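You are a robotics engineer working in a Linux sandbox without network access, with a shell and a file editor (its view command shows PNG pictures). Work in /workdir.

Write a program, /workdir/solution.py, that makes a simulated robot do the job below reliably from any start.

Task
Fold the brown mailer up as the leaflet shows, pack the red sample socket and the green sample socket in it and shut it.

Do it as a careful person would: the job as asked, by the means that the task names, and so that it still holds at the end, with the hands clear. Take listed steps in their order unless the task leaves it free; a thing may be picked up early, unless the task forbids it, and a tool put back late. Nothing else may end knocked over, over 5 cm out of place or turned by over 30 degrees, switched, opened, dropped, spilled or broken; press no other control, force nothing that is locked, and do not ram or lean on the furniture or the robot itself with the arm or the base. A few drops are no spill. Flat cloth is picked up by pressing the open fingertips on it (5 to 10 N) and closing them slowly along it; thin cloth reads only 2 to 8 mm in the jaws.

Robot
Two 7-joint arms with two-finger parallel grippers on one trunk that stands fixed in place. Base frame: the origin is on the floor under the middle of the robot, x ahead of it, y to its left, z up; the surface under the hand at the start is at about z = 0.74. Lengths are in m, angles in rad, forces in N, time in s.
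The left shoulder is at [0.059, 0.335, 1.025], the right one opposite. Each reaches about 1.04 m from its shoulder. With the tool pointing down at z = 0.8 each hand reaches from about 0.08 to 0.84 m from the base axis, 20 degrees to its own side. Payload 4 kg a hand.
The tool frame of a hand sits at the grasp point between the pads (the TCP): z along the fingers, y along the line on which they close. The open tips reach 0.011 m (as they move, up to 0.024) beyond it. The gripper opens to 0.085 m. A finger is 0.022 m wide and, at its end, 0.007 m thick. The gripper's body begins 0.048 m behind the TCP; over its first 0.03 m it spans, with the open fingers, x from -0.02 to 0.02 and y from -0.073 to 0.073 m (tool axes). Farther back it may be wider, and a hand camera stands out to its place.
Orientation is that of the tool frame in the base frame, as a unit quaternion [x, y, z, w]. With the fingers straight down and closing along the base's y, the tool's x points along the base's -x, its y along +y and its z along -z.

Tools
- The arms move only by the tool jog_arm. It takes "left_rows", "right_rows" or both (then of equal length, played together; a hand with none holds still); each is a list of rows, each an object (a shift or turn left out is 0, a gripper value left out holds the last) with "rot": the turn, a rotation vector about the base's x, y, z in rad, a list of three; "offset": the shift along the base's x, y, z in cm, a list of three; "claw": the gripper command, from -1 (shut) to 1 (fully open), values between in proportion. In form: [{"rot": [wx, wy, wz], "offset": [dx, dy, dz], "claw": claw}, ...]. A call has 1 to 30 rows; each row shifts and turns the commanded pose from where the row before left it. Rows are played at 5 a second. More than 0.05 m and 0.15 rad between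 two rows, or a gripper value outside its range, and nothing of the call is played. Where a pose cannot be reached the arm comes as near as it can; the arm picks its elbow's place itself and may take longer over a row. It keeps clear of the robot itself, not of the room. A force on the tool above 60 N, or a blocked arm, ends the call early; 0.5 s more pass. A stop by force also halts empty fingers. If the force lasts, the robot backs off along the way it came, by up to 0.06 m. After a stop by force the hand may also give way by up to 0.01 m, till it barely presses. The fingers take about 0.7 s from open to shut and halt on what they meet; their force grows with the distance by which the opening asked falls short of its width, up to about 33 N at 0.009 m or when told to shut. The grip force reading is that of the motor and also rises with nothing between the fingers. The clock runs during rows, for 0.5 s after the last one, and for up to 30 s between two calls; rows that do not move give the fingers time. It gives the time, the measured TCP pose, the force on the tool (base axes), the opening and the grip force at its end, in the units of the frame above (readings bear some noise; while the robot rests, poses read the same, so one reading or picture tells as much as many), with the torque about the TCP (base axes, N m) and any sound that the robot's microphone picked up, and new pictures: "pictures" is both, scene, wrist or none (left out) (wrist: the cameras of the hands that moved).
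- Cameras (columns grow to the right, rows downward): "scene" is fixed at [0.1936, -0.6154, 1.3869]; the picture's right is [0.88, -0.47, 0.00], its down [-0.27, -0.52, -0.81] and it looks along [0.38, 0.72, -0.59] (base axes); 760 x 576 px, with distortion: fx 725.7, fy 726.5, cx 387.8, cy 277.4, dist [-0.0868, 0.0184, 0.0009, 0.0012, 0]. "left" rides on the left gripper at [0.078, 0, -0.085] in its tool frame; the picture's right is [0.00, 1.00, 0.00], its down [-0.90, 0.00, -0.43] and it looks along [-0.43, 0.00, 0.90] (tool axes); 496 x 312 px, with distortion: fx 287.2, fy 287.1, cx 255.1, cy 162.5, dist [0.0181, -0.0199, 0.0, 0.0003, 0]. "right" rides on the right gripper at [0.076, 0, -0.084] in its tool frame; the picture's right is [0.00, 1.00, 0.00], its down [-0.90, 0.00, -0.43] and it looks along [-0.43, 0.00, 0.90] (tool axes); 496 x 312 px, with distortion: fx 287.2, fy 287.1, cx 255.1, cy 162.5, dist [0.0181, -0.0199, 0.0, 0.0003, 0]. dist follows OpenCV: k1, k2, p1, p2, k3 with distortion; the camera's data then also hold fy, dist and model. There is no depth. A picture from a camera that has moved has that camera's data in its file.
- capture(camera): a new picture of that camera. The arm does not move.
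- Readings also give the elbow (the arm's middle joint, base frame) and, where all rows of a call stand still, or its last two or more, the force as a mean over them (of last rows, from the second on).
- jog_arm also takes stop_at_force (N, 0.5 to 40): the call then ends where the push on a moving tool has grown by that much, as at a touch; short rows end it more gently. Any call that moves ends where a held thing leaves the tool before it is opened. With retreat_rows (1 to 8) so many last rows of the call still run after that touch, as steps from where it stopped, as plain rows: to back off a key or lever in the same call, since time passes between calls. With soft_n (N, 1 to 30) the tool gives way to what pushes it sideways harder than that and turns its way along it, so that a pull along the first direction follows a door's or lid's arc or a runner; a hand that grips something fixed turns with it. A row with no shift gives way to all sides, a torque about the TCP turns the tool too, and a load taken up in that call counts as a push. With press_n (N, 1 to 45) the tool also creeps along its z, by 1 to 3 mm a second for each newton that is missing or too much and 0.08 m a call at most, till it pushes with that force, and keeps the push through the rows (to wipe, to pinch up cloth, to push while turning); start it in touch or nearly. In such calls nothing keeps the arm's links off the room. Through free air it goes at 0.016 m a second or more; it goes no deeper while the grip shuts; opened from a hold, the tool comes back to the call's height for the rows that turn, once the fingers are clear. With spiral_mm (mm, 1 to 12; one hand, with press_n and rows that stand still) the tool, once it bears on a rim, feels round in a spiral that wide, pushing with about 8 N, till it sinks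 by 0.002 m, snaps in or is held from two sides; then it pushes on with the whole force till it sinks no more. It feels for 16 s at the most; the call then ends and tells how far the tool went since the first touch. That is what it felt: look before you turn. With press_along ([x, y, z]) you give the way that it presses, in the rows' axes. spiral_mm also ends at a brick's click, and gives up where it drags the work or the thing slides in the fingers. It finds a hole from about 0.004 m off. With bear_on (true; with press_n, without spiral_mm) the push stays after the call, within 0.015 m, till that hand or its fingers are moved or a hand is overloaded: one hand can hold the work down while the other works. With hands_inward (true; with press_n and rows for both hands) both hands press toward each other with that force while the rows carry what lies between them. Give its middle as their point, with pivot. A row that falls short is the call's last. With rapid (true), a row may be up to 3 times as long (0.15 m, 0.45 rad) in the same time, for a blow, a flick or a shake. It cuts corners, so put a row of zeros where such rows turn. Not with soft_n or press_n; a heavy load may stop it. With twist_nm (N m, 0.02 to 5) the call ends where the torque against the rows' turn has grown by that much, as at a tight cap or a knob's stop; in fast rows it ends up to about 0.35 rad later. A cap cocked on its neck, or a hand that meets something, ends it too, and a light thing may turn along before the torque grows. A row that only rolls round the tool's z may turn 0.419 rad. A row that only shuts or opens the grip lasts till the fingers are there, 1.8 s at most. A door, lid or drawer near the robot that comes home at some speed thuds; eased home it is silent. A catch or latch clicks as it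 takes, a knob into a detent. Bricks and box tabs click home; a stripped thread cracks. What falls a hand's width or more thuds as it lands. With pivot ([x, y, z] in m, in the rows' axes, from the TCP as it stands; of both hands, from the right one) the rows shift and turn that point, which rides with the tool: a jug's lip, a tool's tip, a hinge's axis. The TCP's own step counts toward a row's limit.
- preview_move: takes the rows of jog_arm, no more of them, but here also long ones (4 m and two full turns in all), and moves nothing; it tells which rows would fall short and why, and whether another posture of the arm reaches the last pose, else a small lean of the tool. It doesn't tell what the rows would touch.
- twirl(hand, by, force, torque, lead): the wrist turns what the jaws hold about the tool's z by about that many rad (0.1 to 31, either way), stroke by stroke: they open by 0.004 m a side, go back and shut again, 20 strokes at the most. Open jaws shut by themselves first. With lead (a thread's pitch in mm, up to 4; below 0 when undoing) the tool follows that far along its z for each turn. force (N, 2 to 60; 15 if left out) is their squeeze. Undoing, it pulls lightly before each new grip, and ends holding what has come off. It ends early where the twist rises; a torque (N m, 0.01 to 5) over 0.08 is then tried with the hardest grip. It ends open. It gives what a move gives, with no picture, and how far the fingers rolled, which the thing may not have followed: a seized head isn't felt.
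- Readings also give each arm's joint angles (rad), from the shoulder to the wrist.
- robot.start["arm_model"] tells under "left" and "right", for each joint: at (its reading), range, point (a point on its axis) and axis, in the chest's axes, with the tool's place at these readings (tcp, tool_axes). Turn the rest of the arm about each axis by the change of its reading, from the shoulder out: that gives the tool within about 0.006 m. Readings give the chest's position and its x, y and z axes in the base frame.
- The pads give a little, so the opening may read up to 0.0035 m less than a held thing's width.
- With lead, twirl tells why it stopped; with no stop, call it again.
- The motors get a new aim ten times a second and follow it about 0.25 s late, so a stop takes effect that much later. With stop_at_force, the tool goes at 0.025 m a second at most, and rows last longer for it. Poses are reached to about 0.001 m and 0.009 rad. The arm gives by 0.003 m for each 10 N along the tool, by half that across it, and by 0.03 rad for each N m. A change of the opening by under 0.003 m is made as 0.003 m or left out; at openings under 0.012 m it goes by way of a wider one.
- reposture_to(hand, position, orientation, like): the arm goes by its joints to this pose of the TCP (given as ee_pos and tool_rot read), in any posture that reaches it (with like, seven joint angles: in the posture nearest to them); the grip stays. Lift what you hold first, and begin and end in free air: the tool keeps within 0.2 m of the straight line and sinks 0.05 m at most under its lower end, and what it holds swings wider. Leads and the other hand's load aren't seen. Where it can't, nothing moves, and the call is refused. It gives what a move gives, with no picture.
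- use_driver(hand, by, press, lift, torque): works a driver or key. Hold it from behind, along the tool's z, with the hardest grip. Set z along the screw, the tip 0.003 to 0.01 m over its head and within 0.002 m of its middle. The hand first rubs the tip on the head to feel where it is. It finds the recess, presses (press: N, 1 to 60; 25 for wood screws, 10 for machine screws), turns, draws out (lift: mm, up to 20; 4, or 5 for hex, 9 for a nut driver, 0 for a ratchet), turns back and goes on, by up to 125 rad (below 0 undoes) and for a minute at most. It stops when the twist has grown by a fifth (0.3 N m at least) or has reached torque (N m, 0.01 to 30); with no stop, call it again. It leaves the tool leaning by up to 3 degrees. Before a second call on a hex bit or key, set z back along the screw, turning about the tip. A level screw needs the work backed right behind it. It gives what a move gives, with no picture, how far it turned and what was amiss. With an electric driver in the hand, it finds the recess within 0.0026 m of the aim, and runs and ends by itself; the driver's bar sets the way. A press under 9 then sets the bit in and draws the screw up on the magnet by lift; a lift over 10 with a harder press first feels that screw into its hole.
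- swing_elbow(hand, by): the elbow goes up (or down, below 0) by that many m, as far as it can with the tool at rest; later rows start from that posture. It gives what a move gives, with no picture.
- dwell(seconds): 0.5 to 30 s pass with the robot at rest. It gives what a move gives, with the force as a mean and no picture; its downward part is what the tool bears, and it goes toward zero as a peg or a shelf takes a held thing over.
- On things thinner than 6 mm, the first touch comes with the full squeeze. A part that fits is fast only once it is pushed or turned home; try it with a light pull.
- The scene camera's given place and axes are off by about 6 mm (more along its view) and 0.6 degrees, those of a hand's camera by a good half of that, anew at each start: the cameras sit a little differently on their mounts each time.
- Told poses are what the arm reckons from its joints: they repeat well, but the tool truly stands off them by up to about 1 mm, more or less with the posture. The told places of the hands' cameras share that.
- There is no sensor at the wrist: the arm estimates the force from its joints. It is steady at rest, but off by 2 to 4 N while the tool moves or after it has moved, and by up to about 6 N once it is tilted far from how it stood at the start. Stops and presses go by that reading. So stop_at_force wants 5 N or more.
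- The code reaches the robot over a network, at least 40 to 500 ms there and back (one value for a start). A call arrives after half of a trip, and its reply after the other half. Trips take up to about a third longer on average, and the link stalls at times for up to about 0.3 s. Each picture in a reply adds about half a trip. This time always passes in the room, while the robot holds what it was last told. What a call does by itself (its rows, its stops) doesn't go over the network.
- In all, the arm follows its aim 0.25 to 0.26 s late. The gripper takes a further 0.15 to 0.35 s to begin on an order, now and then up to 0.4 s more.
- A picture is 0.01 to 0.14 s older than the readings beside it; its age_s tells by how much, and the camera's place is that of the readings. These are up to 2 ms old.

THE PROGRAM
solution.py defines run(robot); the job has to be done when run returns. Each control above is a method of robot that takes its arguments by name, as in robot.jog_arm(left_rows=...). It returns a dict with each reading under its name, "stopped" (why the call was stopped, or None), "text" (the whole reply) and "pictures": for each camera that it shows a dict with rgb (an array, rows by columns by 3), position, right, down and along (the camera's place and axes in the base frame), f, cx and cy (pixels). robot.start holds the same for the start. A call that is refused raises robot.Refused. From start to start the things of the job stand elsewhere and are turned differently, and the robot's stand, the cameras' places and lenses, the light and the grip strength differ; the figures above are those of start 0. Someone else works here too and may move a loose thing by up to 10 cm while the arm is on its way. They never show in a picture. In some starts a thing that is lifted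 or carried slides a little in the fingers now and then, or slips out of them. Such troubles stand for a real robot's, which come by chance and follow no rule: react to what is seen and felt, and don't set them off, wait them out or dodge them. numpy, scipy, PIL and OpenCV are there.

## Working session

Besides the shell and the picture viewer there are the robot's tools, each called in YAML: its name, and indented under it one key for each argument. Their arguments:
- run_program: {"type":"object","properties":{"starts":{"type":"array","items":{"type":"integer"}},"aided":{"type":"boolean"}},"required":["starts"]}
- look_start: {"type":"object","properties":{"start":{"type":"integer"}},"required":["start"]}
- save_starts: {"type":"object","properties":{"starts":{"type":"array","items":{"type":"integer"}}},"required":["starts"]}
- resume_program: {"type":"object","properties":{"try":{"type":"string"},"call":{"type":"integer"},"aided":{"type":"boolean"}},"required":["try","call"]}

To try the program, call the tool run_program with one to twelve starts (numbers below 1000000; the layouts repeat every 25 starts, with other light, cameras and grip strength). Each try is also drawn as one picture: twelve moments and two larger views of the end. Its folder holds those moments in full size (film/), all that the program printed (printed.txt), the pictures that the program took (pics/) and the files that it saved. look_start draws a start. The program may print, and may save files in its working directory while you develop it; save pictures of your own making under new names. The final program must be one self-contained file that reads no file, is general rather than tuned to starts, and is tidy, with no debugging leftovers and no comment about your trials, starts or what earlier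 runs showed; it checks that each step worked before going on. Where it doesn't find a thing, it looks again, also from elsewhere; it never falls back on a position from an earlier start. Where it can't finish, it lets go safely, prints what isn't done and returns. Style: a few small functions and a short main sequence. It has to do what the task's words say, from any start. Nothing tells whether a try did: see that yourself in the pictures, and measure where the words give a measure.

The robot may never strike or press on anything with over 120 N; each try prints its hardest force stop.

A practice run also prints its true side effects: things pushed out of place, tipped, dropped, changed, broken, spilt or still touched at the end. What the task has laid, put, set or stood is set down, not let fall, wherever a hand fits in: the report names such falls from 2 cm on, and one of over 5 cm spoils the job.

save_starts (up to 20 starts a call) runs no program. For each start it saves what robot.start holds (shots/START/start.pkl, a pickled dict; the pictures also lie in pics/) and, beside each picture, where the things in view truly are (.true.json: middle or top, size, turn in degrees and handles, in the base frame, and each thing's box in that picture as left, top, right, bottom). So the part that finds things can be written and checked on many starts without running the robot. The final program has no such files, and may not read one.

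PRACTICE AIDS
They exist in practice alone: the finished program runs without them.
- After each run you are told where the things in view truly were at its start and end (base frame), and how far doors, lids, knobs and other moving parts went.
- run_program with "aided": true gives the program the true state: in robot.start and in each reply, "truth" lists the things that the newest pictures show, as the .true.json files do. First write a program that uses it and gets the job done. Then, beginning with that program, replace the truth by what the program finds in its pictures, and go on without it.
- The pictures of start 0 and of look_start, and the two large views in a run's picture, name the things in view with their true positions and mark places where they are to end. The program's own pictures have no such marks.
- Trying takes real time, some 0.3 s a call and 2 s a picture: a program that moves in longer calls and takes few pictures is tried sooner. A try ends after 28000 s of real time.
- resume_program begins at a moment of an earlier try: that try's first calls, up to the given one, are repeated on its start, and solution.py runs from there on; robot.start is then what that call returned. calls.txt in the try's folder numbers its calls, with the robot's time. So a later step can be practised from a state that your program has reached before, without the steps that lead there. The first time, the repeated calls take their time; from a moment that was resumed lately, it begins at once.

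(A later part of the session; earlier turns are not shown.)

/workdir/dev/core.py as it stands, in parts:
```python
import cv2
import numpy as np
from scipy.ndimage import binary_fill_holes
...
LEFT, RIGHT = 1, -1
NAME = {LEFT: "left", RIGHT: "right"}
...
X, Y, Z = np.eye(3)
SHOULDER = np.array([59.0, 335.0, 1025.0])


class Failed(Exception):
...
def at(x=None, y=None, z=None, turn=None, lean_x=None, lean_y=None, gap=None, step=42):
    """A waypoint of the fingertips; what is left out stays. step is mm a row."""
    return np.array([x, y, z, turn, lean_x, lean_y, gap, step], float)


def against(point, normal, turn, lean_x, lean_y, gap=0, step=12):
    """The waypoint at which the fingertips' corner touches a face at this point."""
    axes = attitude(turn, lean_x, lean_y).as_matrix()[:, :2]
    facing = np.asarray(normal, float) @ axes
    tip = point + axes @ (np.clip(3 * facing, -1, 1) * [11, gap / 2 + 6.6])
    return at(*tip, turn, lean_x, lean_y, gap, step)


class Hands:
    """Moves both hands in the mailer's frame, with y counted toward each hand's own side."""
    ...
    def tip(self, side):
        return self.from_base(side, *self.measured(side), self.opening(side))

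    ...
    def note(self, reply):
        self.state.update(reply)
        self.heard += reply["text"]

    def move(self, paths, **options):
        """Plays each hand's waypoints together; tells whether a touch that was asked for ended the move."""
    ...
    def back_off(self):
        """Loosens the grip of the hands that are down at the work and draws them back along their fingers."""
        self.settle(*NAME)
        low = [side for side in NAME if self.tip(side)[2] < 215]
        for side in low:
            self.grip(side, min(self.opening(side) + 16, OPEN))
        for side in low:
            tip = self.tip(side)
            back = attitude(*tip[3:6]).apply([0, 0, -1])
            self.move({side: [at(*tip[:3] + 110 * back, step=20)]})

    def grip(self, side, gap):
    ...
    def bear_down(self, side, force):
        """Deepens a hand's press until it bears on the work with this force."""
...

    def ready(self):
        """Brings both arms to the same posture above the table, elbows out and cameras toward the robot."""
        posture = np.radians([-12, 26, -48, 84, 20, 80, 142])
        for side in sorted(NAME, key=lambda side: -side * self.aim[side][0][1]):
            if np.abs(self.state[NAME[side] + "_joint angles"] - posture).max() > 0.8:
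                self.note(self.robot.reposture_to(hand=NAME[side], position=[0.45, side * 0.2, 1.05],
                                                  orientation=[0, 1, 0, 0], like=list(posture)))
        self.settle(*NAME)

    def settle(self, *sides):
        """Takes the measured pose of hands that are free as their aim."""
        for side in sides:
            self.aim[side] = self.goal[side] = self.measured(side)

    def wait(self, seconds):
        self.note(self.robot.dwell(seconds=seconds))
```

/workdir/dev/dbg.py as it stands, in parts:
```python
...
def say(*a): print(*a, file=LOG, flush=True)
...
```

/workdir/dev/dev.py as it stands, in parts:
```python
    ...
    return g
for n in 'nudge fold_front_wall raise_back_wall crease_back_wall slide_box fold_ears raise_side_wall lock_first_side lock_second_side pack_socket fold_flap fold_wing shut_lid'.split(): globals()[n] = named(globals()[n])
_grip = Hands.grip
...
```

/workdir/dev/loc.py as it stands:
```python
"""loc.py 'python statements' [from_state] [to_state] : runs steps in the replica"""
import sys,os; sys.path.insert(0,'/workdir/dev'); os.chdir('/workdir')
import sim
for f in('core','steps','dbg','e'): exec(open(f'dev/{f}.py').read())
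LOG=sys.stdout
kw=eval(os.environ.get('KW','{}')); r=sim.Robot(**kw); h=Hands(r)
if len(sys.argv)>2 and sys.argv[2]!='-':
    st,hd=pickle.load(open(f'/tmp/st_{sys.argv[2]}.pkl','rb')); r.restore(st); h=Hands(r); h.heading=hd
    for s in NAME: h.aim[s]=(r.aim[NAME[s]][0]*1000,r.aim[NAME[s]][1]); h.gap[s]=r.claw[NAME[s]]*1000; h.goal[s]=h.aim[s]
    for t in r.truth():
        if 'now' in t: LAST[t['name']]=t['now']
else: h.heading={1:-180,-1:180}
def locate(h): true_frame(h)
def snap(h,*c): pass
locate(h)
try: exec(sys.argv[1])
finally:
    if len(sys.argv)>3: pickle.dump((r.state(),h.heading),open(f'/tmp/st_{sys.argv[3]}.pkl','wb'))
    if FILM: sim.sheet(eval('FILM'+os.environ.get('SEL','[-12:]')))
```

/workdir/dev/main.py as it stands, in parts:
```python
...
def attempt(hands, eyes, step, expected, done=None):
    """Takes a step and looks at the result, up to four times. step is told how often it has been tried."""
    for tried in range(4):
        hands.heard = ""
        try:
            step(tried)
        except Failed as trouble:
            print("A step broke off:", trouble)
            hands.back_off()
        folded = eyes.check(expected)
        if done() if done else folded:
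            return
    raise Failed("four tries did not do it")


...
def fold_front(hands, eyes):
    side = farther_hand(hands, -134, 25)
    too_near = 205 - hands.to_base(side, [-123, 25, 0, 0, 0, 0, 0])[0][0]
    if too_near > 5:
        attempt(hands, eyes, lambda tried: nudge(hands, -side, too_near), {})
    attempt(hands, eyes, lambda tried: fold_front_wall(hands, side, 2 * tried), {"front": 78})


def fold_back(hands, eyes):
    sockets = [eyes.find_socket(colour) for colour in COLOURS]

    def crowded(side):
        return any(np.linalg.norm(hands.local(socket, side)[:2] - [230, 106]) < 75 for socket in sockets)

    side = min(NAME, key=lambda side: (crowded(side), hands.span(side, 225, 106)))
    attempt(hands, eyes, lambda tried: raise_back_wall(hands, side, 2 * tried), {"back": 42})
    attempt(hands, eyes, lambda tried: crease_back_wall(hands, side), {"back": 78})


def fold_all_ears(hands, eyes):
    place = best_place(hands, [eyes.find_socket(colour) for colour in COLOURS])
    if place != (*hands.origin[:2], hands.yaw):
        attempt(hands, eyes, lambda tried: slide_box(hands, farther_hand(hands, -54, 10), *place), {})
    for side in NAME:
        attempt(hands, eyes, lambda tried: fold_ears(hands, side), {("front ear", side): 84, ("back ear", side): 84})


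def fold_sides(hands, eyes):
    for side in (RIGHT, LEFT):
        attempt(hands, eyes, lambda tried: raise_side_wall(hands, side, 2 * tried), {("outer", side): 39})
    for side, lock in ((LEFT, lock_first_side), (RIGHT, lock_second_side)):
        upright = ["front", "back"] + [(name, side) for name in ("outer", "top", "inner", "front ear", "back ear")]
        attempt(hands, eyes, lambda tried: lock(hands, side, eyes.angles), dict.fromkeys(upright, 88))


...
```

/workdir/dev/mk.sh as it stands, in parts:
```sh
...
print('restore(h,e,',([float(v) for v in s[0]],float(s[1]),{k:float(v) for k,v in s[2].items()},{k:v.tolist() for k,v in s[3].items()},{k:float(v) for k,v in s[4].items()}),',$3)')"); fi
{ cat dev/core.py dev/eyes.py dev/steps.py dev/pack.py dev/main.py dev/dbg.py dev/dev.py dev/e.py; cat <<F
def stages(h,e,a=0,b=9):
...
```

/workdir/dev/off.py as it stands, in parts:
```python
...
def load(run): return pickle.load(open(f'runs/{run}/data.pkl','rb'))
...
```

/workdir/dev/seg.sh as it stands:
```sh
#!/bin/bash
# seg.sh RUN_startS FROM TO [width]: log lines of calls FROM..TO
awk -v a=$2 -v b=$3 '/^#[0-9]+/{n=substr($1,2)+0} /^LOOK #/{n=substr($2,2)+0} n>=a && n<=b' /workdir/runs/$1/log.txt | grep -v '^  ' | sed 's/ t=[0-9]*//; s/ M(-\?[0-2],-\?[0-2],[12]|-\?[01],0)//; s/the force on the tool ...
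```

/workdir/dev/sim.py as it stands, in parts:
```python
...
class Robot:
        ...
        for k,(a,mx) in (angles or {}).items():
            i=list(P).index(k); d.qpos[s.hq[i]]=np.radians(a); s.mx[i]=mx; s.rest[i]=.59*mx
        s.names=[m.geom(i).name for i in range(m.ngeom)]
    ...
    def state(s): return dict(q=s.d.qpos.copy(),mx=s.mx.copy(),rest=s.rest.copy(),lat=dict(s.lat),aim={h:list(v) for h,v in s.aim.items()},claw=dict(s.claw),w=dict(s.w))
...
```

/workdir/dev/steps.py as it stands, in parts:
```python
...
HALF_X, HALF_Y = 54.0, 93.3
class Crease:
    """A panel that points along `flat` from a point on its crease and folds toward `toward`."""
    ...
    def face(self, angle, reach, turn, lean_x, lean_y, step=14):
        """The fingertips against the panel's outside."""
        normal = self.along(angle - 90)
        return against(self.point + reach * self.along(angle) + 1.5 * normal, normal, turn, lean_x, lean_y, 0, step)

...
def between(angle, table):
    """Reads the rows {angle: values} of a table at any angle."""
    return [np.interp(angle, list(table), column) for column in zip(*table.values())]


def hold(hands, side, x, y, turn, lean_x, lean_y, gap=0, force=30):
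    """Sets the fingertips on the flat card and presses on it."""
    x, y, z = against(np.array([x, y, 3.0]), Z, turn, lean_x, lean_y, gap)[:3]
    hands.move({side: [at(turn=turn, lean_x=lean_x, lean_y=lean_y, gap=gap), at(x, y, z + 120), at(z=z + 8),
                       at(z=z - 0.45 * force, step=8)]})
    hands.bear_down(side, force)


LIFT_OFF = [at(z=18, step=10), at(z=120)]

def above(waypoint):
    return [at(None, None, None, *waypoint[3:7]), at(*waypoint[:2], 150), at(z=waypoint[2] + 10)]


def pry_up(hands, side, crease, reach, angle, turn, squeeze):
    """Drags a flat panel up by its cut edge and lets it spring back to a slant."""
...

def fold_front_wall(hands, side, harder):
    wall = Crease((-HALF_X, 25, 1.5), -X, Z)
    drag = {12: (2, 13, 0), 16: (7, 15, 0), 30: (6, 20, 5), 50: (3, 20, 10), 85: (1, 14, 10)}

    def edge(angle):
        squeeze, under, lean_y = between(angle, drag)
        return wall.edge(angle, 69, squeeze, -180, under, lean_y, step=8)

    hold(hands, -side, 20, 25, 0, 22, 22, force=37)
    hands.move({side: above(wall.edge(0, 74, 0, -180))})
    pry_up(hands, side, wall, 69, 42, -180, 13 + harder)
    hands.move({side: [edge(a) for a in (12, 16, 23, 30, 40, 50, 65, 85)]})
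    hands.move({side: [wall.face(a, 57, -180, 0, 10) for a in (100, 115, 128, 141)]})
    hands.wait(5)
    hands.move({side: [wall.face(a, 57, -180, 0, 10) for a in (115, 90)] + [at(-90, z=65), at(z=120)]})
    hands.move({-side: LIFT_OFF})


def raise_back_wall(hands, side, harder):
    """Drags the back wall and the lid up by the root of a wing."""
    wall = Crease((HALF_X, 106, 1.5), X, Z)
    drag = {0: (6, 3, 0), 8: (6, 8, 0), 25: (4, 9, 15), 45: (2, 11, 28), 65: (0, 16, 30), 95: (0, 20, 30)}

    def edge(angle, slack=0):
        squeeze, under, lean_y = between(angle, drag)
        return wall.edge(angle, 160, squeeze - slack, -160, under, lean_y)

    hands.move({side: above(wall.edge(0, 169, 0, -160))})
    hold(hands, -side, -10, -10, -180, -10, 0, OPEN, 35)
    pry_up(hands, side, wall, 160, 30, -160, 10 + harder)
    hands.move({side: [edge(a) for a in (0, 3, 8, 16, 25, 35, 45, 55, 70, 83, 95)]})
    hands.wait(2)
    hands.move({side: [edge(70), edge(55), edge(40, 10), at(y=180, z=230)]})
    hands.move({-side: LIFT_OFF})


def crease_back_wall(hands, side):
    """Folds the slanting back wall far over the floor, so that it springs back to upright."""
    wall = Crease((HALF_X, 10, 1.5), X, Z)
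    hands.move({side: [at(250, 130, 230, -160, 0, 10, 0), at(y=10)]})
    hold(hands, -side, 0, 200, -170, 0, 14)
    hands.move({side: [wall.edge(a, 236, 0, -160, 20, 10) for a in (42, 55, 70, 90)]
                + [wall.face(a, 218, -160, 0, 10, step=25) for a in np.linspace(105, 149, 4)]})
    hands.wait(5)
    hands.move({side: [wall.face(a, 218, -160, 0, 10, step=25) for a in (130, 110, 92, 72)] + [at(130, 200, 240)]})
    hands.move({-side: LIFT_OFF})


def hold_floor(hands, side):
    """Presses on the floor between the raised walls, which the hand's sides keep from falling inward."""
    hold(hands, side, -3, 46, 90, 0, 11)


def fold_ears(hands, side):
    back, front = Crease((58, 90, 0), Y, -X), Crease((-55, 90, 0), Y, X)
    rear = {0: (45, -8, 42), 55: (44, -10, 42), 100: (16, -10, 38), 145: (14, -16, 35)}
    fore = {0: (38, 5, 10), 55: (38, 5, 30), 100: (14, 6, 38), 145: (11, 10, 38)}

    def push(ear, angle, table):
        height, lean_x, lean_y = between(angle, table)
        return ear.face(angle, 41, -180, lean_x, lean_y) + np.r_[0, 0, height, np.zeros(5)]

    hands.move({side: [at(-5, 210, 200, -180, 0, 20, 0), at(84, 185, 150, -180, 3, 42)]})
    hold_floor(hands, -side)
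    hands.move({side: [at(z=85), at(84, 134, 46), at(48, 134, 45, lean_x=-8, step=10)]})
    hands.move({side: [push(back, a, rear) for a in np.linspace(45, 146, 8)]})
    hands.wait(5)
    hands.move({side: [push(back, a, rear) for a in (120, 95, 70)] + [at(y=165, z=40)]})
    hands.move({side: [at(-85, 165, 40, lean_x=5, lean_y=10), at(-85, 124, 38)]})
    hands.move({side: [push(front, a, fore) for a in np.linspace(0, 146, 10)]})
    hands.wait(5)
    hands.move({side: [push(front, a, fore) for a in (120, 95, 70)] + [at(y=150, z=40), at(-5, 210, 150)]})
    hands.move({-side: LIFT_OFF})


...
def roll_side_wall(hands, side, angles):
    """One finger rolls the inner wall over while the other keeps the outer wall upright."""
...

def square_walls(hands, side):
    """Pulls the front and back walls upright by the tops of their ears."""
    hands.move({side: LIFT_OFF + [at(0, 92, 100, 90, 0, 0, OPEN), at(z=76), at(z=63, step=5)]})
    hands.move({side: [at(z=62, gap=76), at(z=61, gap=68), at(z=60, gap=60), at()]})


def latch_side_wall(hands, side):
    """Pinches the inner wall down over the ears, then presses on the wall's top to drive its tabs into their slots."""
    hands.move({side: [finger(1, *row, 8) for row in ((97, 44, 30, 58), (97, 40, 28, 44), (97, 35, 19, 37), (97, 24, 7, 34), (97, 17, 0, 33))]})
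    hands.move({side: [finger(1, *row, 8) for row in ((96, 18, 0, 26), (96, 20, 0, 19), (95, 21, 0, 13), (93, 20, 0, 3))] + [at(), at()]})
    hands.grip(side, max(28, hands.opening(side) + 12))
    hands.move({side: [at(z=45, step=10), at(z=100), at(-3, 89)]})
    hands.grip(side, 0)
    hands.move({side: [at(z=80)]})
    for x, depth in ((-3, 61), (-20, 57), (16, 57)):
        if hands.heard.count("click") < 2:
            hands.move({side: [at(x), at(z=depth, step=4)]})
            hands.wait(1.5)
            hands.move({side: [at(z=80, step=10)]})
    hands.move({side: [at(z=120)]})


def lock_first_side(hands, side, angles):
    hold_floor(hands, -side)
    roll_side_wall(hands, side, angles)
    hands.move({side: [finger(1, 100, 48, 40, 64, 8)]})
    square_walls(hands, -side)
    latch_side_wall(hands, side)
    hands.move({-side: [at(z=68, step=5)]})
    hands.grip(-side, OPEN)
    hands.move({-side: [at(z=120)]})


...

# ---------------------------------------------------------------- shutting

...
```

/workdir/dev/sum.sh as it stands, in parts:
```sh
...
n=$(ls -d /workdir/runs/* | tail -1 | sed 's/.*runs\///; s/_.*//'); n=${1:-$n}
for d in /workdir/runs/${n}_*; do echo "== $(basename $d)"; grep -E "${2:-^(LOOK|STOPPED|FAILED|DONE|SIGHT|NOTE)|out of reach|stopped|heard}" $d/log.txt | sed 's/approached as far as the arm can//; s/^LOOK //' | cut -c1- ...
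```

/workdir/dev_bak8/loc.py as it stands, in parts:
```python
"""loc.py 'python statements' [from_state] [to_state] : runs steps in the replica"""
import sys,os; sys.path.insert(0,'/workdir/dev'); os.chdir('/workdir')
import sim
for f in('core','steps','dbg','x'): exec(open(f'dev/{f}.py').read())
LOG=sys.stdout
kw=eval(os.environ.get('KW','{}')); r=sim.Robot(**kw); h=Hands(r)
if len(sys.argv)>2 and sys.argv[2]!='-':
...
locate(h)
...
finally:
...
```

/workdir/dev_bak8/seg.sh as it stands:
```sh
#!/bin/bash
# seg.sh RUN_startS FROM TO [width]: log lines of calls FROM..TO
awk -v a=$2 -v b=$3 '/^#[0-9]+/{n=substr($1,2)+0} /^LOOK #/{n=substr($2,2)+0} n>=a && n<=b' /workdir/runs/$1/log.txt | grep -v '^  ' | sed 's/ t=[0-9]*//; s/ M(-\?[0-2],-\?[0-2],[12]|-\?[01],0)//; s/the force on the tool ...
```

```bash
cd /workdir; for s in 5 6; do echo == $s; grep -vE '^  (find|mounts)|^#[0-9]+ +t=.* l\(.* r\(|^#[0-9]+ (p|_back_wa|down|front|_box|ront_go|grip)' runs/041_start$s/log.txt | sed 's/ t=[0-9]*//; s/ M(-\?[0-4],-\?[0-2],[12]|-\?[01],0)//' | cut -c1-150 | tail -n +4; done
```

```text
== 5
#16 _test r(-139,25,10) F(-1,1,2) j-27,32,92 
#20 _test r(-72,25,56) F(-4,-0,1) j-39,31,106 M(8,-1,1|2,0) front=79 
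#21 _test r(-8,23,41) F(-12,2,2) j-39,36,115 M(8,-2,1|2,0) front=142 Lfe=-13 Rfe=-13 
#22 wait M(8,-2,1|2,0) Lfe=-17 Rfe=-17 
    front=143 Lfe=-17 Rfe=-17
#24 _test r(-90,26,58) F(1,1,-0) j-38,29,105 M(8,-2,1|2,0) front=83 Lfe=-5 Rfe=-5 
#25 wait M(8,-2,1|2,0) 
    front=83 Lfe=-5 Rfe=-5
#27 _test r(-6,23,38) F(-11,2,8) j-39,35,114 M(8,-2,1|2,0) front=145 Lfe=-21 Rfe=-21 
#28 wait M(8,-2,1|2,0) Lfe=-28 Rfe=-28 
    front=147 Lfe=-28 Rfe=-28
#30 _test r(-90,25,58) F(1,0,0) j-39,29,104 M(8,-2,1|2,0) front=87 Lfe=-12 Rfe=-12 
#31 wait M(8,-2,1|2,0) 
    front=87 Lfe=-12 Rfe=-12
#33 _test r(-4,22,34) F(-9,3,11) j-38,34,114 M(8,-2,1|2,0) front=148 Lfe=-30 Rfe=-30 
#34 wait M(8,-2,1|2,0) front=151 Lfe=-45 Rfe=-45 
    front=151 Lfe=-45 Rfe=-45
#36 _test r(-90,26,58) F(1,-0,1) j-38,29,104 M(8,-2,1|2,0) front=90 Lfe=-22 Rfe=-22 
#37 wait M(8,-2,1|2,0) 
    front=90 Lfe=-22 Rfe=-22
#39 _test r(-2,22,29) F(-5,3,12) j-37,34,113 M(8,-2,1|2,0) front=154 Lfe=-52 Rfe=-52 
#40 wait M(8,-2,1|2,0) front=157 Lfe=-66 Rfe=-66 
    front=157 Lfe=-66 Rfe=-66
#42 _test r(-90,25,57) F(0,1,1) j-37,28,105 M(8,-2,1|2,0) front=94 Lfe=-35 Rfe=-35 
#43 wait M(8,-2,1|2,0) 
    front=94 Lfe=-35 Rfe=-35
#45 _test r(-91,25,120) F(-1,0,-1) j-46,39,110 M(8,-2,1|2,0) 
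#46 _test l(20,19,119) F(2,0,1) j-15,62,-11 M(5,-1,2|2,0) 
LOOK #52  (399,36,5) e(-0,-0,0.1) front=94/94
  truth front=94 Lfe=-35 Rfe=-35
#55  l(-5,-13,4) F(-1,4,31) j-18,28,84 
#61 wait 
LOOK #69 raise_back R (398,35,4) e(0,0,-0.5) back=41/?
  truth Lfe=-35 Rfe=-35
#70 test r(250,11,229) F(1,0,1) j-50,91,124 
#72  l(0,195,2) F(-3,2,35) j-27,11,149 
#73 test r(67,7,218) F(1,2,1) j-58,71,102 lid=16 
#74 test r(-121,8,116) F(1,0,1) j-56,41,77 lid=20 
#75 test r(18,8,45) F(1,1,5) j-51,50,94 back=137 Lbe=-3 lid=10 Rbe=-3 
#76 test r(17,8,42) F(3,-0,8) j-51,48,93 back=139 Lbe=-5 Rbe=-5 
#77 wait Lbe=-10 Rbe=-10 
    back=141 front=93 Lbe=-10 Lfe=-35 lid=10 Rbe=-10 Rfe=-35
#79 test r(124,9,212) F(0,0,1) j-56,76,107 Lbe=-1 
#80 wait 
    Lfe=-35 lid=10
#82 test r(-120,8,116) F(2,0,2) j-55,41,77 lid=18 
#83 test r(18,8,45) F(1,0,4) j-51,50,94 back=138 Lbe=-4 lid=10 Rbe=-4 
#84 test r(14,8,40) F(7,1,15) j-50,47,93 back=142 Lbe=-9 lid=8 Rbe=-9 
#85 wait back=146 front=87 Lbe=-22 lid=3 Rbe=-22 
    back=146 front=87 Lbe=-22 Lfe=-35 Rbe=-22
#87 test r(124,9,212) F(0,1,0) j-57,77,107 Lbe=-8 lid=10 
#88 wait 
    Lbe=-8 Lfe=-35 lid=10
#90 test r(-119,8,116) F(0,1,2) j-56,41,77 lid=15 
#91 test r(18,8,44) F(1,1,3) j-51,50,94 back=138 lid=10 Rbe=-9 
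#92 test r(8,8,36) F(11,4,22) j-50,45,91 back=146 front=85 Lbe=-20 lid=3 Rbe=-20 
#93 wait back=153 front=80 Lbe=-44 lid=-6 Rbe=-44 
    back=153 front=80 Lbe=-44 Lfe=-35 lid=-6 Rbe=-44
#95 test r(125,9,213) F(1,-0,0) j-56,76,107 Lbe=-19 lid=4 
#96 wait 
    Lbe=-19 Lfe=-35 lid=4
#98 test r(-121,8,116) F(1,1,2) j-56,41,77 lid=9 
#99 test r(17,8,43) F(0,-1,2) j-51,49,94 back=137 lid=4 Rbe=-19 
#100 test r(4,7,31) F(13,7,28) j-49,44,91 M(-7,0,1|-1,0) back=150 Lbe=-30 lid=-2 Rbe=-30 
#101 wait M(-8,1,1|-1,0) back=160 Lbe=-68 lid=-19 Rbe=-68 
    back=160 front=79 Lbe=-68 Lfe=-35 lid=-19 Rbe=-68
#103 test r(125,8,212) F(0,1,0) j-57,76,107 M(-8,1,2|-2,0) Lbe=-34 lid=-0 
#104 wait M(-8,1,2|-2,0) 
    Lbe=-34 Lfe=-35
#106 test r(130,199,240) F(1,-0,2) j-64,77,123 M(-8,1,2|-1,0) 
#107 test l(-1,195,120) F(2,-1,-1) j-42,36,155 M(-8,1,2|-1,0) 
LOOK #113 raise_back R (390,35,2) e(0,0,-0.8) mis0.017 back=95/? Lbe=20/-34 Rbe=1/-34
  truth Lbe=-34 Lfe=-35 Rbe=-34 Rfe=-34
LOOK #127 slide_box R (410,34,-0) e(0,0,-0.5) mis0.023 front=90/? back=92/? Lbe=25/-34 Rbe=1/-34
  truth Lbe=-34 Lfe=-35 Rbe=-34 Rfe=-34
DONE
== 6
#16 _test r(-138,26,10) F(2,-1,-0) j-49,48,86 
#20 _test r(-72,25,55) F(-3,-2,-1) j-56,47,101 M(7,-1,1|1,0) front=79 
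#21 _test r(1,23,51) F(0,-3,1) j-56,53,110 M(7,-1,1|1,0) front=135 Lfe=-2 Rfe=-2 
#22 wait M(7,-1,1|1,0) 
    front=135
#24 _test r(-90,25,58) F(2,-1,-0) j-56,45,97 M(7,-1,1|1,0) front=79 
#25 wait M(7,-1,1|1,0) 
    front=79
#27 _test r(-5,22,43) F(-8,-0,2) j-56,52,109 M(7,-1,1|1,0) front=143 Lfe=-15 Rfe=-15 
#28 wait M(8,-1,1|1,0) Lfe=-20 Rfe=-20 
    front=144 Lfe=-20 Rfe=-20
#30 _test r(-90,26,58) F(3,-0,-1) j-56,45,98 M(8,-1,1|1,0) front=86 Lfe=-8 Rfe=-8 
#31 wait M(8,-1,1|1,0) 
    front=86 Lfe=-8 Rfe=-8
#33 _test r(-90,26,120) F(1,-2,-3) j-63,53,102 M(8,-1,1|1,0) 
#34 _test l(20,20,119) F(-2,-1,0) j-21,69,-16 M(5,-1,2|1,0) 
LOOK #40  (469,50,5) e(-1,-0,0.1) front=86/86
  truth front=86 Lfe=-8 Rfe=-8
#43  l(-4,-11,4) F(-5,7,29) j-31,38,88 
#49 wait 
LOOK #57 raise_back R (469,49,4) e(-0,0,-0.6) back=41/?
  truth Lfe=-8 Rfe=-8
#58 test r(251,11,230) F(2,-2,-2) j-53,80,125 
#60  l(0,195,2) F(-6,3,32) j-41,25,129 
#61 test r(67,7,217) F(2,-1,-1) j-57,79,107 lid=14 
#62 test r(-120,8,115) F(2,-1,0) j-56,48,84 lid=19 flap=2 
#63 test r(17,7,46) F(2,-1,4) j-52,59,101 back=138 Lbe=-4 lid=10 Rbe=-4 
#64 test r(17,7,45) F(2,-1,3) j-52,58,101 
#65 wait 
    back=138 front=86 Lbe=-4 Lfe=-8 lid=10 Rbe=-4 Rfe=-8
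#67 test r(124,8,213) F(1,0,-2) j-55,86,115 Lbe=-1 
#68 wait 
    Lfe=-8 lid=9
#70 test r(-119,8,116) F(4,-1,-0) j-56,48,83 lid=18 
#71 test r(18,8,45) F(1,-2,3) j-52,59,101 Lbe=-4 lid=9 
#72 test r(15,8,41) F(6,-2,8) j-52,57,100 back=141 Lbe=-8 Rbe=-8 
#73 wait back=144 Lbe=-19 Rbe=-19 
    back=144 front=84 Lbe=-19 Lfe=-8 lid=8 Rbe=-19 Rfe=-8
#75 test r(124,8,213) F(2,-1,-1) j-55,86,115 Lbe=-8 
#76 wait 
    Lbe=-8 Lfe=-8 lid=9
#78 test r(130,198,239) F(1,-2,-2) j-60,85,127 back=86 
#79 test l(-0,196,120) F(2,1,0) j-56,45,137 
LOOK #85 raise_back R (468,49,4) e(-1,-0,0.3) back=85/?
  truth Lbe=-8 Lfe=-8 lid=9 Rbe=-8 Rfe=-8
LOOK #99 slide_box R (488,49,-0) e(-0,-0,-0.2) front=86/? back=82/?
  truth Lbe=-8 Lfe=-8 lid=8 Rbe=-8 Rfe=-8
DONE
```

```bash
cd /workdir
python3 -c "
import pickle,numpy as np
S=pickle.load(open('shots/0/start.pkl','rb'))
for h in('left','right'): print(np.degrees(S['arm_model'][h]['range']).round().tolist())
"; dev/seg.sh 039_start129 26 50 250 | grep -v 'F(.*F(' ; dev/seg.sh 039_start147 63 99 120; grep -E '^#[0-9]+ +t=.* l\(.* r\(' runs/041_start5/log.txt | sed -E 's/F\([^)]*\)//g' | cut -c1-100
```

```text
[[-175.0, 175.0], [-126.0, 126.0], [-175.0, 175.0], [2.0, 145.0], [-175.0, 175.0], [-117.0, 117.0], [-175.0, 175.0]]
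[[-175.0, 175.0], [-126.0, 126.0], [-175.0, 175.0], [2.0, 145.0], [-175.0, 175.0], [-117.0, 117.0], [-175.0, 175.0]]
LOOK #31 front R (329,95,-3) e(0,0,0.3) front=79/78
#32 _back_wa l(236,103,12) F(-1,1,0) j51,175 
#34  r(-5,-10,4) F(-2,7,32) j39,78 
#35 p l(224,104,-0) F(10,0,0) j45,175 
#36 p l(199,105,80) F(5,3,1) j54,172 back=18 Lwing=8 lid=20 
#37 p l(237,103,3) F(0,1,0) j50,175 back=0 Lwing=1 lid=3 
#38 _back_wa l(209,102,63) F(3,1,-2) j47,175 back=16 Lwing=4 lid=14 left hand out of reach, approached as far as the arm can: row 9 (row 9: joint 3, 7 at its end (1 is at the shoulder); short by 0.013 m and 0.07 rad)
STOPPED raise_back L a hand cannot reach its place
#39 grip16 l(211,101,64) F(5,0,-1) j47,175 
#42 grip85 r(-6,-10,4) F(-2,6,32) j39,79 
#43 off l(209,128,171) F(1,1,-1) j65,175 back=1 lid=3 
#44 off r(-24,-10,97) F(1,-1,1) j50,84 M(-1,1,2|1,1) Lwing=1 
FAILED a hand cannot reach its place
LOOK #63 crease_back R (339,29,-16) e(0,1,-0.7) back=75/?
#64  l(103,231,253) F(-1,-0,0) j77,142 r(99,232,252) F(1,-0,0) j66,141 
#68 front r(-56,12,38) F(2,2,0) j44,-126 
#69 grip0 r(-56,12,38) F(2,2,1) j44,-126 o2.7 back=73 front=90 
#70 front r(-56,12,38) F(2,4,6) j44,-126 o2.7 
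#71 _box r(-56,12,38) F(3,1,0) j44,-126 o2.7 
#72 _box r(-56,11,37) F(1,1,-0) j47,-109 o2.7 back=71 
#73 ront_go r(-57,11,38) F(1,1,-0) j47,-109 o2.7 
#74 grip28 r(-57,11,38) F(1,1,-0) j47,-109 front=79 
#75 ront_go r(-67,172,102) F(0,3,-0) j44,-96 
#76  l(-7,151,254) F(-2,0,-0) j60,141 r(-14,152,252) F(3,2,-0) j62,-8 
#79  l(-8,151,252) F(-1,2,2) j62,-10 r(-13,151,251) F(2,1,-0) j61,167 
LOOK #81 slide_box R (418,30,-3) e(1,1,-0.5) mis0.006
#82 ears l(88,187,152) F(-2,2,1) j61,161 
#84  r(-7,40,4) F(-3,6,27) j56,-68 
#85 ears l(52,136,47) F(-0,1,-0) j25,150 back=86 Lbe=23 
#86 ears l(27,63,10) F(-4,2,-0) j-17,139 back=75 Lbe=147 
#87 wait 
#88 ears l(35,167,42) F(-1,1,0) j25,149 Lbe=86 
#89 ears l(-82,126,40) F(-2,1,1) j36,117 
#90 ears l(-17,63,8) F(-2,3,3) j34,140 front=82 Lfe=138 
#91 wait 
#92 ears l(-2,212,152) F(-2,2,0) j61,151 front=76 Lfe=80 
#93 ears r(-6,41,122) F(2,-0,2) j66,-81 
#94  l(-6,152,252) F(-2,2,0) j63,128 r(-13,151,252) F(2,3,1) j66,-1 
#97  l(-6,152,253) F(-2,1,3) j61,-12 r(-13,150,252) F(4,0,1) j61,167 
LOOK #99 ears L (418,30,-3) e(0,1,-0.4) Lfe=79/80 Lbe=85/86
#1  t=2 l(-9,150,250)  j-55,58,157 r(-10,150,250)  j-44,54,143 M(-15,-13,1|4,0) 
#4  t=8 l(-11,150,250)  j-23,61,-8 r(-10,150,250)  j-13,56,-21 M(-15,-13,1|4,0) 
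#7  t=11 l(-10,150,250)  j-23,58,-10 r(-9,150,250)  j-13,58,-16 M(2,1,1|1,0) 
#10  t=17 l(-10,150,250)  j-43,58,160 r(-10,150,250)  j-41,56,151 M(2,1,1|1,0) 
#47  t=108 l(-10,150,250)  j-12,59,-10 r(-10,149,249)  j-65,55,136 M(5,-1,2|2,0) 
#50  t=114 l(-10,151,250)  j-25,59,164 r(-10,150,249)  j-25,57,-19 M(5,-1,2|2,0) 
#64  t=159 l(-10,150,250)  j-50,56,157 r(-10,150,251)  j-76,58,127 M(-1,-1,1|-0,0) 
#67  t=165 l(-10,150,250)  j-28,57,-13 r(-10,150,251)  j-30,59,-19 M(-1,-1,1|-0,0) 
#108  t=279 l(-9,150,250)  j-51,56,156 r(-10,150,250)  j-80,58,123 M(-8,1,2|-1,0) Rbe=-34 
#111  t=285 l(-10,149,250)  j-27,58,-13 r(-10,150,251)  j-34,57,-20 M(-8,1,2|-1,0) 
#122  t=307 l(-11,150,251)  j-27,59,-11 r(-9,150,249)  j-38,55,-27 M(-0,-1,1|0,0) 
#125  t=313 l(-10,151,251)  j-63,57,150 r(-10,150,249)  j-83,57,115 M(-0,-1,1|0,0) 
```

```bash
cd /workdir && python3 - <<'E'
p='dev/core.py'; s=open(p).read()
a=s.index("    def ready(self):"); b=s.index("    def settle(self")
s=s[:a]+'''    def ready(self):
        """Brings an arm whose joints have wound up back to its usual posture, high above the work."""
        for side in sorted(NAME, key=lambda side: -side * self.aim[side][0][1]):
            usual = np.r_[POSTURE[:6], -25 - side * self.heading[side]]
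            if np.abs(np.degrees(self.state[NAME[side] + "_joint angles"]) - usual).max() > 50:
                with suppress(Failed):
                    self.move({side: [at(z=340)]})
                self.note(self.robot.reposture_to(hand=NAME[side], position=[0.45, side * 0.24, 1.11],
                                                  orientation=[0, 1, 0, 0], like=list(np.radians(POSTURE))))
                self.heading[side] = -side * 180.0
                self.settle(side)

'''+s[b:]
s=s.replace("import cv2\n","from contextlib import suppress\n\nimport cv2\n",1)
s=s.replace("SHOULDER = np.array([59.0, 335.0, 1025.0])\n","SHOULDER = np.array([59.0, 335.0, 1025.0])\nPOSTURE = np.array([-5, 24, -48, 84, 20, 70, 145])\n")
s=s.replace("""            self.move({side: [at(*tip[:3] + 110 * back, step=20)]})
""","""            with suppress(Failed):
                self.move({side: [at(*tip[:3] + 110 * back, step=20)]})
        self.ready()
""")
open(p,'w').write(s)

p='dev/steps.py'; s=open(p).read()
a=s.index("def fold_front_wall"); b=s.index("def raise_back_wall")
s=s[:a]+'''def fold_front_wall(hands, side, angle, harder):
    """Drags the front wall up from the angle it has and presses it far over the floor, so that it springs back to upright."""
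    wall = Crease((-HALF_X, 25, 1.5), -X, Z)
    drag = {12: (2, 13, 0), 16: (7, 15, 0), 30: (6, 20, 5), 50: (3, 20, 10), 85: (1, 14, 10)}

    def edge(angle):
        squeeze, under, lean_y = between(angle, drag)
        return wall.edge(angle, 69, squeeze, -180, under, lean_y, step=8)

    hold(hands, -side, 28, 25, 0, 22, 22, force=37)
    hands.move({side: above(wall.edge(0, 74, 0, -180))})
    if angle < 12:
        pry_up(hands, side, wall, 69, 42, -180, 15 + harder)
    hands.move({side: [edge(a) for a in (12, 16, 23, 30, 40, 50, 65, 85)]})
    over = [wall.face(a, reach, -180, 0, 10) for a, reach in ((90, 57), (115, 59), (128, 63), (140, 68))]
    hands.move({side: over[1:] + [at(0, z=37 - harder * (angle > 70), step=6)]})
    hands.wait(5)
    hands.move({side: over[::-1] + [at(-90, z=58), at(z=120)]})
    hands.move({-side: LIFT_OFF})


'''+s[b:]
a=s.index("def crease_back_wall"); b=s.index("def hold_floor")
s=s[:a]+'''def crease_back_wall(hands, side, harder):
    """Swings the lid over, slides down it and presses the back wall far over the floor."""
    wall = Crease((HALF_X, 10, 1.5), X, Z)
    swing = [wall.face(a, 218, -160, 0, 10, step=25) for a in (105, 120, 135, 147)]
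    slide = [wall.face(a, reach, -160, 5, 10, step=20) for a, reach in ((145, 140), (140, 66))]
    hands.move({side: [at(250, 130, 230, -160, 0, 10, 0), at(y=10)]})
    hold(hands, -side, 0, 200, -170, 0, 14)
    hands.move({side: [wall.edge(a, 236, 0, -160, 20, 10) for a in (42, 55, 70, 90)] + swing + slide})
    hands.move({side: [wall.face(156 + harder, 66, -160, 5, 10, step=6)]})
    hands.wait(6)
    hands.move({side: (swing + slide)[::-1] + [wall.face(a, 218, -160, 0, 10, step=25) for a in (92, 75)] + [at(130, 200, 240)]})
    hands.move({-side: LIFT_OFF})


'''+s[b:]
s=s.replace("hold(hands, side, -3, 46, 90, 0, 11)","hold(hands, side, -4, 46, 90, 0, 11)")
s=s.replace("at(84, 185, 150, -180, 3, 42)","at(88, 185, 150, -180, 3, 42)").replace("at(84, 134, 46)","at(88, 134, 46)")
s=s.replace("[at(-85, 165, 40, lean_x=5, lean_y=10), at(-85, 124, 38)]","[at(-88, 165, 40, lean_x=5, lean_y=10), at(-88, 124, 38)]")
a=s.index("def square_walls"); b=s.index("def latch_side_wall")
s=s[:a]+s[b:]
a=s.index("def lock_first_side"); b=s.index("# ---------------------------------------------------------------- shutting")
s=s[:a]+'''def lock_side_wall(hands, side, angles):
    hold_floor(hands, -side)
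    roll_side_wall(hands, side, angles)
    latch_side_wall(hands, side)
    hands.move({-side: LIFT_OFF})


'''+s[b:]
open(p,'w').write(s)

p='dev/main.py'; s=open(p).read()
s=s.replace("""    for tried in range(4):
        hands.heard = ""
""","""    for tried in range(4):
        hands.ready()
        hands.heard = ""
""")
s=s.replace("""lambda tried: fold_front_wall(hands, side, 2 * tried), {"front": 78})""","""lambda tried: fold_front_wall(hands, side, eyes.angles["front"], 2 * tried), {"front": 86},
            lambda: eyes.angles["front"] > 81)""")
s=s.replace("""lambda tried: crease_back_wall(hands, side), {"back": 78})""","""lambda tried: crease_back_wall(hands, side, 3 * tried), {"back": 86},
            lambda: eyes.angles["back"] > 83)""")
s=s.replace("""    for side, lock in ((LEFT, lock_first_side), (RIGHT, lock_second_side)):
""","""    for side in NAME:
""").replace("lambda tried: lock(hands, side, eyes.angles)","lambda tried: lock_side_wall(hands, side, eyes.angles)")
open(p,'w').write(s)
p='dev/dev.py'; s=open(p).read()
s=s.replace("lock_first_side lock_second_side","lock_side_wall")
s+='''_ready = Hands.ready
def ready(h):
    j = {s: np.degrees(h.state[NAME[s] + '_joint angles']).round().astype(int).tolist() for s in NAME}; n = NCALL[0]; _ready(h)
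    say('NOTE reposture' if NCALL[0] > n else '  joints', j[1], j[-1])
Hands.ready = ready
'''
open(p,'w').write(s)
E
cat > /tmp/kw.txt <<'E'
dict(angles={'front wall':(86,146),'back wall':(84,143),'lid':(5,20),**{f'{s} {e} ear':(-11,13) for s in('left','right') for e in('front','back')}})
E
KW=$(cat /tmp/kw.txt) python3 dev/loc.py '
for s in NAME: fold_ears(h,s)
for s in (RIGHT,LEFT): raise_side_wall(h,s,0)' - raised 2>&1 | cut -c1-200 | sed 's/ t=[0-9]*//; s/ M(-\?[0-2],-\?[0-2],[12]|-\?[01],0)//' | head -14
python3 dev/loc.py '
def A(): return {(n,s):r.angle(NAME[s]+" "+k) for s in NAME for n,k in (("outer","outer wall"),("top","wall top"),("inner","inner wall"))}
for s in NAME: lock_side_wall(h,s,A())' raised formed 2>&1 | cut -c1-220 | sed 's/ t=[0-9]*//; s/ M(-\?[0-2],-\?[0-2],[12]|-\?[01],0)//'
```

```text
#1 ears l(88,185,150) F(0,0,0) back=84 front=86 Lbe=2 Lfe=2 lid=12 Rbe=2 Rfe=2  
#3  r(-4,40,5) F(0,3,42) M(5,9,1|3,0) front=83  R.acoupler>front:1N R.knuckle~tuckflap:5 R.coupler~tuckflap:0 R.driver~tuckflap:1 R.driver~lid:1 R.coupler~lid:0 R.coupler~Rlidwing:2 R.driver~Rlid
#4 ears l(52,134,46) F(7,1,1) M(3,9,1|4,0) back=89 Lbe=25 Lwing=24 lid=10  R.acoupler>front:0N L.bcoupler>Llidwing:4N R.bcoupler>lid:7N L.bplate>Lbackear:4N R.driver~lid:1 R.coupler~Rlidwing:3 L.
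#5 ears l(22,64,9) F(-4,6,7) M(3,9,1|4,0) back=75 Lbe=151 Lwing=73 lid=12  R.acoupler>front:0N R.bcoupler>lid:5N L.bcoupler>Llidwing:5N L.bplate>Lbackear:5N L.cyl>Llidwing:1N L.palm~Llidwing:3 L.
#6 wait M(3,9,1|4,0)  L.cyl>Llidwing:1N L.palm~Llidwing:3 L.box~Llidwing:6 L.link~Llidwing:6 L.driver~Llidwing:4 R.coupler~front:-0
#7 ears l(31,165,40) F(0,0,0) M(3,9,1|4,0) back=85 Lbe=89 Lwing=61  L.cyl>Llidwing:1N L.bplate>Lbackear:1N L.bcoupler>Llidwing:1N L.palm~Llidwing:1 L.box~Llidwing:6 L.link~Llidwing:6 L.driver~Lli
#8 ears l(-88,124,38) F(0,0,0) M(3,9,1|4,0)  R.coupler~front:-0 R.driver~lid:5 R.coupler~lid:4 R.coupler~Rlidwing:7
#9 ears l(-17,65,8) F(6,11,11) M(3,9,1|4,0) back=72 Lfe=144 Lwing=74  R.acoupler>front:4N L.bplate>Lfrontear:5N L.bdriver>Llidwing:1N L.blink>Lbackear:1N L.palm>Llidwing:1N L.alink>Lbackear:0N R.
#10 wait M(3,9,1|4,0) Lfe=146  L.palm>Llidwing:1N L.palm~Lbackear:7 L.cyl~Llidwing:2 L.link~Lbackear:1 L.driver~Llidwing:2 R.coupler~front:2 L.knuckle~Lbackear:6
#11 ears l(-5,210,150) F(0,0,0) M(3,9,1|4,0) back=85 Lfe=85 Lwing=61  L.palm>Llidwing:1N L.alink>Lbackear:10N L.bplate>Lfrontear:1N L.bdriver>Llidwing:0N L.palm~Lbackear:6 L.cyl~Llidwing:1 L.knuc
#12 ears r(-4,40,120) F(-0,-0,-0) M(3,9,1|4,0) back=82 front=86  R.acoupler>front:0N R.driver~lid:1 R.coupler~lid:0 R.coupler~Rlidwing:3 R.driver~Rlidwing:4 R.driver~tuckflap:1 R.coupler~tuckflap
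#14 ears r(88,185,150) F(0,-0,0) M(3,9,1|4,0) back=85  R.driver~tuckflap:1 R.coupler~tuckflap:-0
#16  l(-7,39,5) F(-6,2,42) M(35,-73,1|0,0) back=90 Lwing=69 lid=32  L.alink>Llidwing:1N L.box>Llidwing:24N L.palm>Llidwing:3N L.knuckle~Llidwing:4 L.coupler~Llidwing:0 L.link~Llidwing:2 L.cyl~Lli
#17 ears r(92,169,72) F(3,4,3) M(35,-73,1|0,0) Rwing=23 force 60 N L.box>Llidwing:9N L.palm~Llidwing:1 L.cyl~Llidwing:7 L.link~Lfrontear:7 L.link~Llidwing:3 L.coupler~Lfrontear:6 L.coupler~Llidwi
#2  r(12,78,116) F(4,13,-6) M(-23,10,31|-9,19) back=88 Lfe=144 Lwing=96 Louter=19 lid=27 Rbe=76 Rwing=44 flap=-3 force 60 N L.box>Llidwing:21N R.bplate>Rlidwing:13N R.bplate>Rbackear:1N R.acoupler>Rlidwing:3N R.apla
Traceback (most recent call last):
  File "/workdir/dev/loc.py", line 16, in <module>
    try: exec(sys.argv[1])
         ~~~~^^^^^^^^^^^^^
  File "<string>", line 3, in <module>
  File "<string>", line 202, in lock_side_wall
  File "<string>", line 121, in hold_floor
  File "<string>", line 37, in hold
  File "<string>", line 41, in move
  File "<string>", line 161, in move
Failed: force 60 N
```

```bash
cd /workdir && python3 - <<'E'
p='dev/steps.py'; s=open(p).read()
a=s.index("def hold(hands"); b=s.index("def above(")
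s=s[:a]+'''def hold(hands, side, x, y, turn, lean_x, lean_y, gap=0, force=30, aside=0):
    """Sets the fingertips on the flat card and presses on it. They come down `aside` from there along x."""
    x, y, z = against(np.array([x, y, 3.0]), Z, turn, lean_x, lean_y, gap)[:3]
    hands.move({side: [at(turn=turn, lean_x=lean_x, lean_y=lean_y, gap=gap), at(x + aside, y, z + 120)]})
    hands.move({side: [at(z=z + 45), at(x, z=z + 8, step=20), at(z=z - 0.45 * force, step=8)]})
    hands.bear_down(side, force)


LIFT_OFF = [at(z=18, step=10), at(z=120)]
LEAVE_FLOOR = [at(z=14, step=10), at(-30, z=48, step=20), at(z=120)]


'''+s[b:]
s=s.replace("hold(hands, side, -4, 46, 90, 0, 11)","hold(hands, side, -6, 46, 90, 0, 11, aside=-24)")
a=s.index("def fold_ears"); b=s.index("# ---------------------------------------------------------------- shutting")
t=s[a:b].replace("{-side: LIFT_OFF}","{-side: LEAVE_FLOOR}")
t=t.replace("rear = {0: (45, -8, 42), 55: (44, -10, 42),","rear = {0: (45, -8, 50), 55: (44, -12, 48),")
t=t.replace("at(88, 185, 150, -180, 3, 42)","at(88, 185, 150, -180, 3, 50)")
t=t.replace("((-3, 61), (-20, 57), (16, 57))","((-10, 61), (-24, 57), (-10, 55))").replace("at(z=100), at(-3, 89)]","at(z=100), at(y=89)]")
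s=s[:a]+t+s[b:]
open(p,'w').write(s)
E
cat > /tmp/kw.txt <<'E'
dict(angles={'front wall':(86,146),'back wall':(85,144),'lid':(9,15),**{f'{s} {e} ear':(-11,-19) for s in('left','right') for e in('front','back')}})
E
sed -i 's/s.mx\[i\]=mx; s.rest\[i\]=.59\*mx/s.mx[i]=max(mx,13); s.rest[i]=.59*mx/' dev/sim.py
cat > dev/lf.sh <<'E'
#!/bin/bash
sed 's/ t=[0-9]*//; s/ M(-\?[0-2],-\?[0-2],[12]|-\?[01],0)//; s/ F(-\?0,-\?0,-\?0)//; s/lidwing/wing/g; s/tuckflap/flap/g; s/ear//g' | cut -c1-${1:-200}
E
chmod +x dev/lf.sh
KW=$(cat /tmp/kw.txt) python3 dev/loc.py '
for s in NAME: fold_ears(h,s)
for s in (RIGHT,LEFT): raise_side_wall(h,s,0)' - raised 2>&1 | dev/lf.sh 230 | head -15
```

```text
#1 s l(88,185,150) back=85 front=86 Lbe=-11 Lfe=-11 lid=9 Rbe=-11 Rfe=-11  
#3  r(-30,40,124)  R.driver~flap:7 R.coupler~flap:5
#4  r(-6,40,5) F(0,3,42)  R.knuckle~front:6 R.coupler~front:1 R.coupler~lid:1 R.driver~lid:2 R.driver~Rwing:7 R.coupler~Rwing:7
#5 s l(50,134,46) F(3,0,1) Lbe=28  L.acoupler>red:4N R.bcoupler>lid:2N L.bplate>Lback:14N R.coupler~front:1 R.driver~lid:1 R.driver~Rwing:8 R.coupler~Rwing:8 L.driver~red:1 R.wrist~flap:7
#6 s l(22,64,9) F(-4,7,7) back=82 Lbe=144  R.bcoupler>lid:2N L.bplate>Lback:10N R.coupler~front:1 R.driver~lid:1 R.driver~Rwing:8 R.coupler~Rwing:8 L.coupler~Lwing:8 R.wrist~flap:7 L.box~Lwing:8
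#7 wait  R.coupler~front:2 R.driver~lid:6 R.coupler~lid:5
#8 s l(31,165,40) back=85 Lbe=85  L.bplate>Lback:1N R.coupler~front:2 R.driver~lid:1 R.coupler~lid:0 R.wrist~flap:8
#9 s l(-88,124,38)  R.coupler~front:2 R.driver~lid:2 R.coupler~lid:1
#10 s l(-17,65,8) F(6,10,11) back=83 Lbe=88 Lfe=140  L.aplate>Lfront:1N R.acoupler>front:3N L.bplate>Lfront:5N L.bcoupler>Lback:4N L.blink>Lback:0N R.driver~lid:1 R.coupler~lid:0 R.wrist~flap:8 L.knuckle~Lfront:7 L.knuckle~Lback:0
#11 wait Lbe=85 Lfe=142  L.box~Lwing:-0 L.link~Lback:-0 L.knuckle~Lback:6 R.coupler~front:2 R.driver~lid:5 R.coupler~lid:4
#12 s l(-5,210,150) back=85 Lfe=83  L.blink>Lback:1N L.alink>Lback:6N L.bplate>Lfront:1N L.box~Lwing:-0 L.knuckle~Lback:3 R.coupler~front:2 R.driver~lid:1 R.coupler~lid:0 L.coupler~Lback:3 L.knuckle~Lfront:8 R.wrist~flap:8
#13 s r(-30,40,120)  R.coupler~front:1 R.coupler~lid:0 R.driver~lid:1 R.driver~Rwing:7 R.coupler~Rwing:7
#15 s r(88,185,150)  
#17  l(-30,40,124)  
#18  l(-6,40,5) F(0,3,42)  L.knuckle~front:6 L.coupler~lid:0 L.coupler~front:1 L.driver~lid:1 L.coupler~Lwing:7 L.driver~Lwing:7
```

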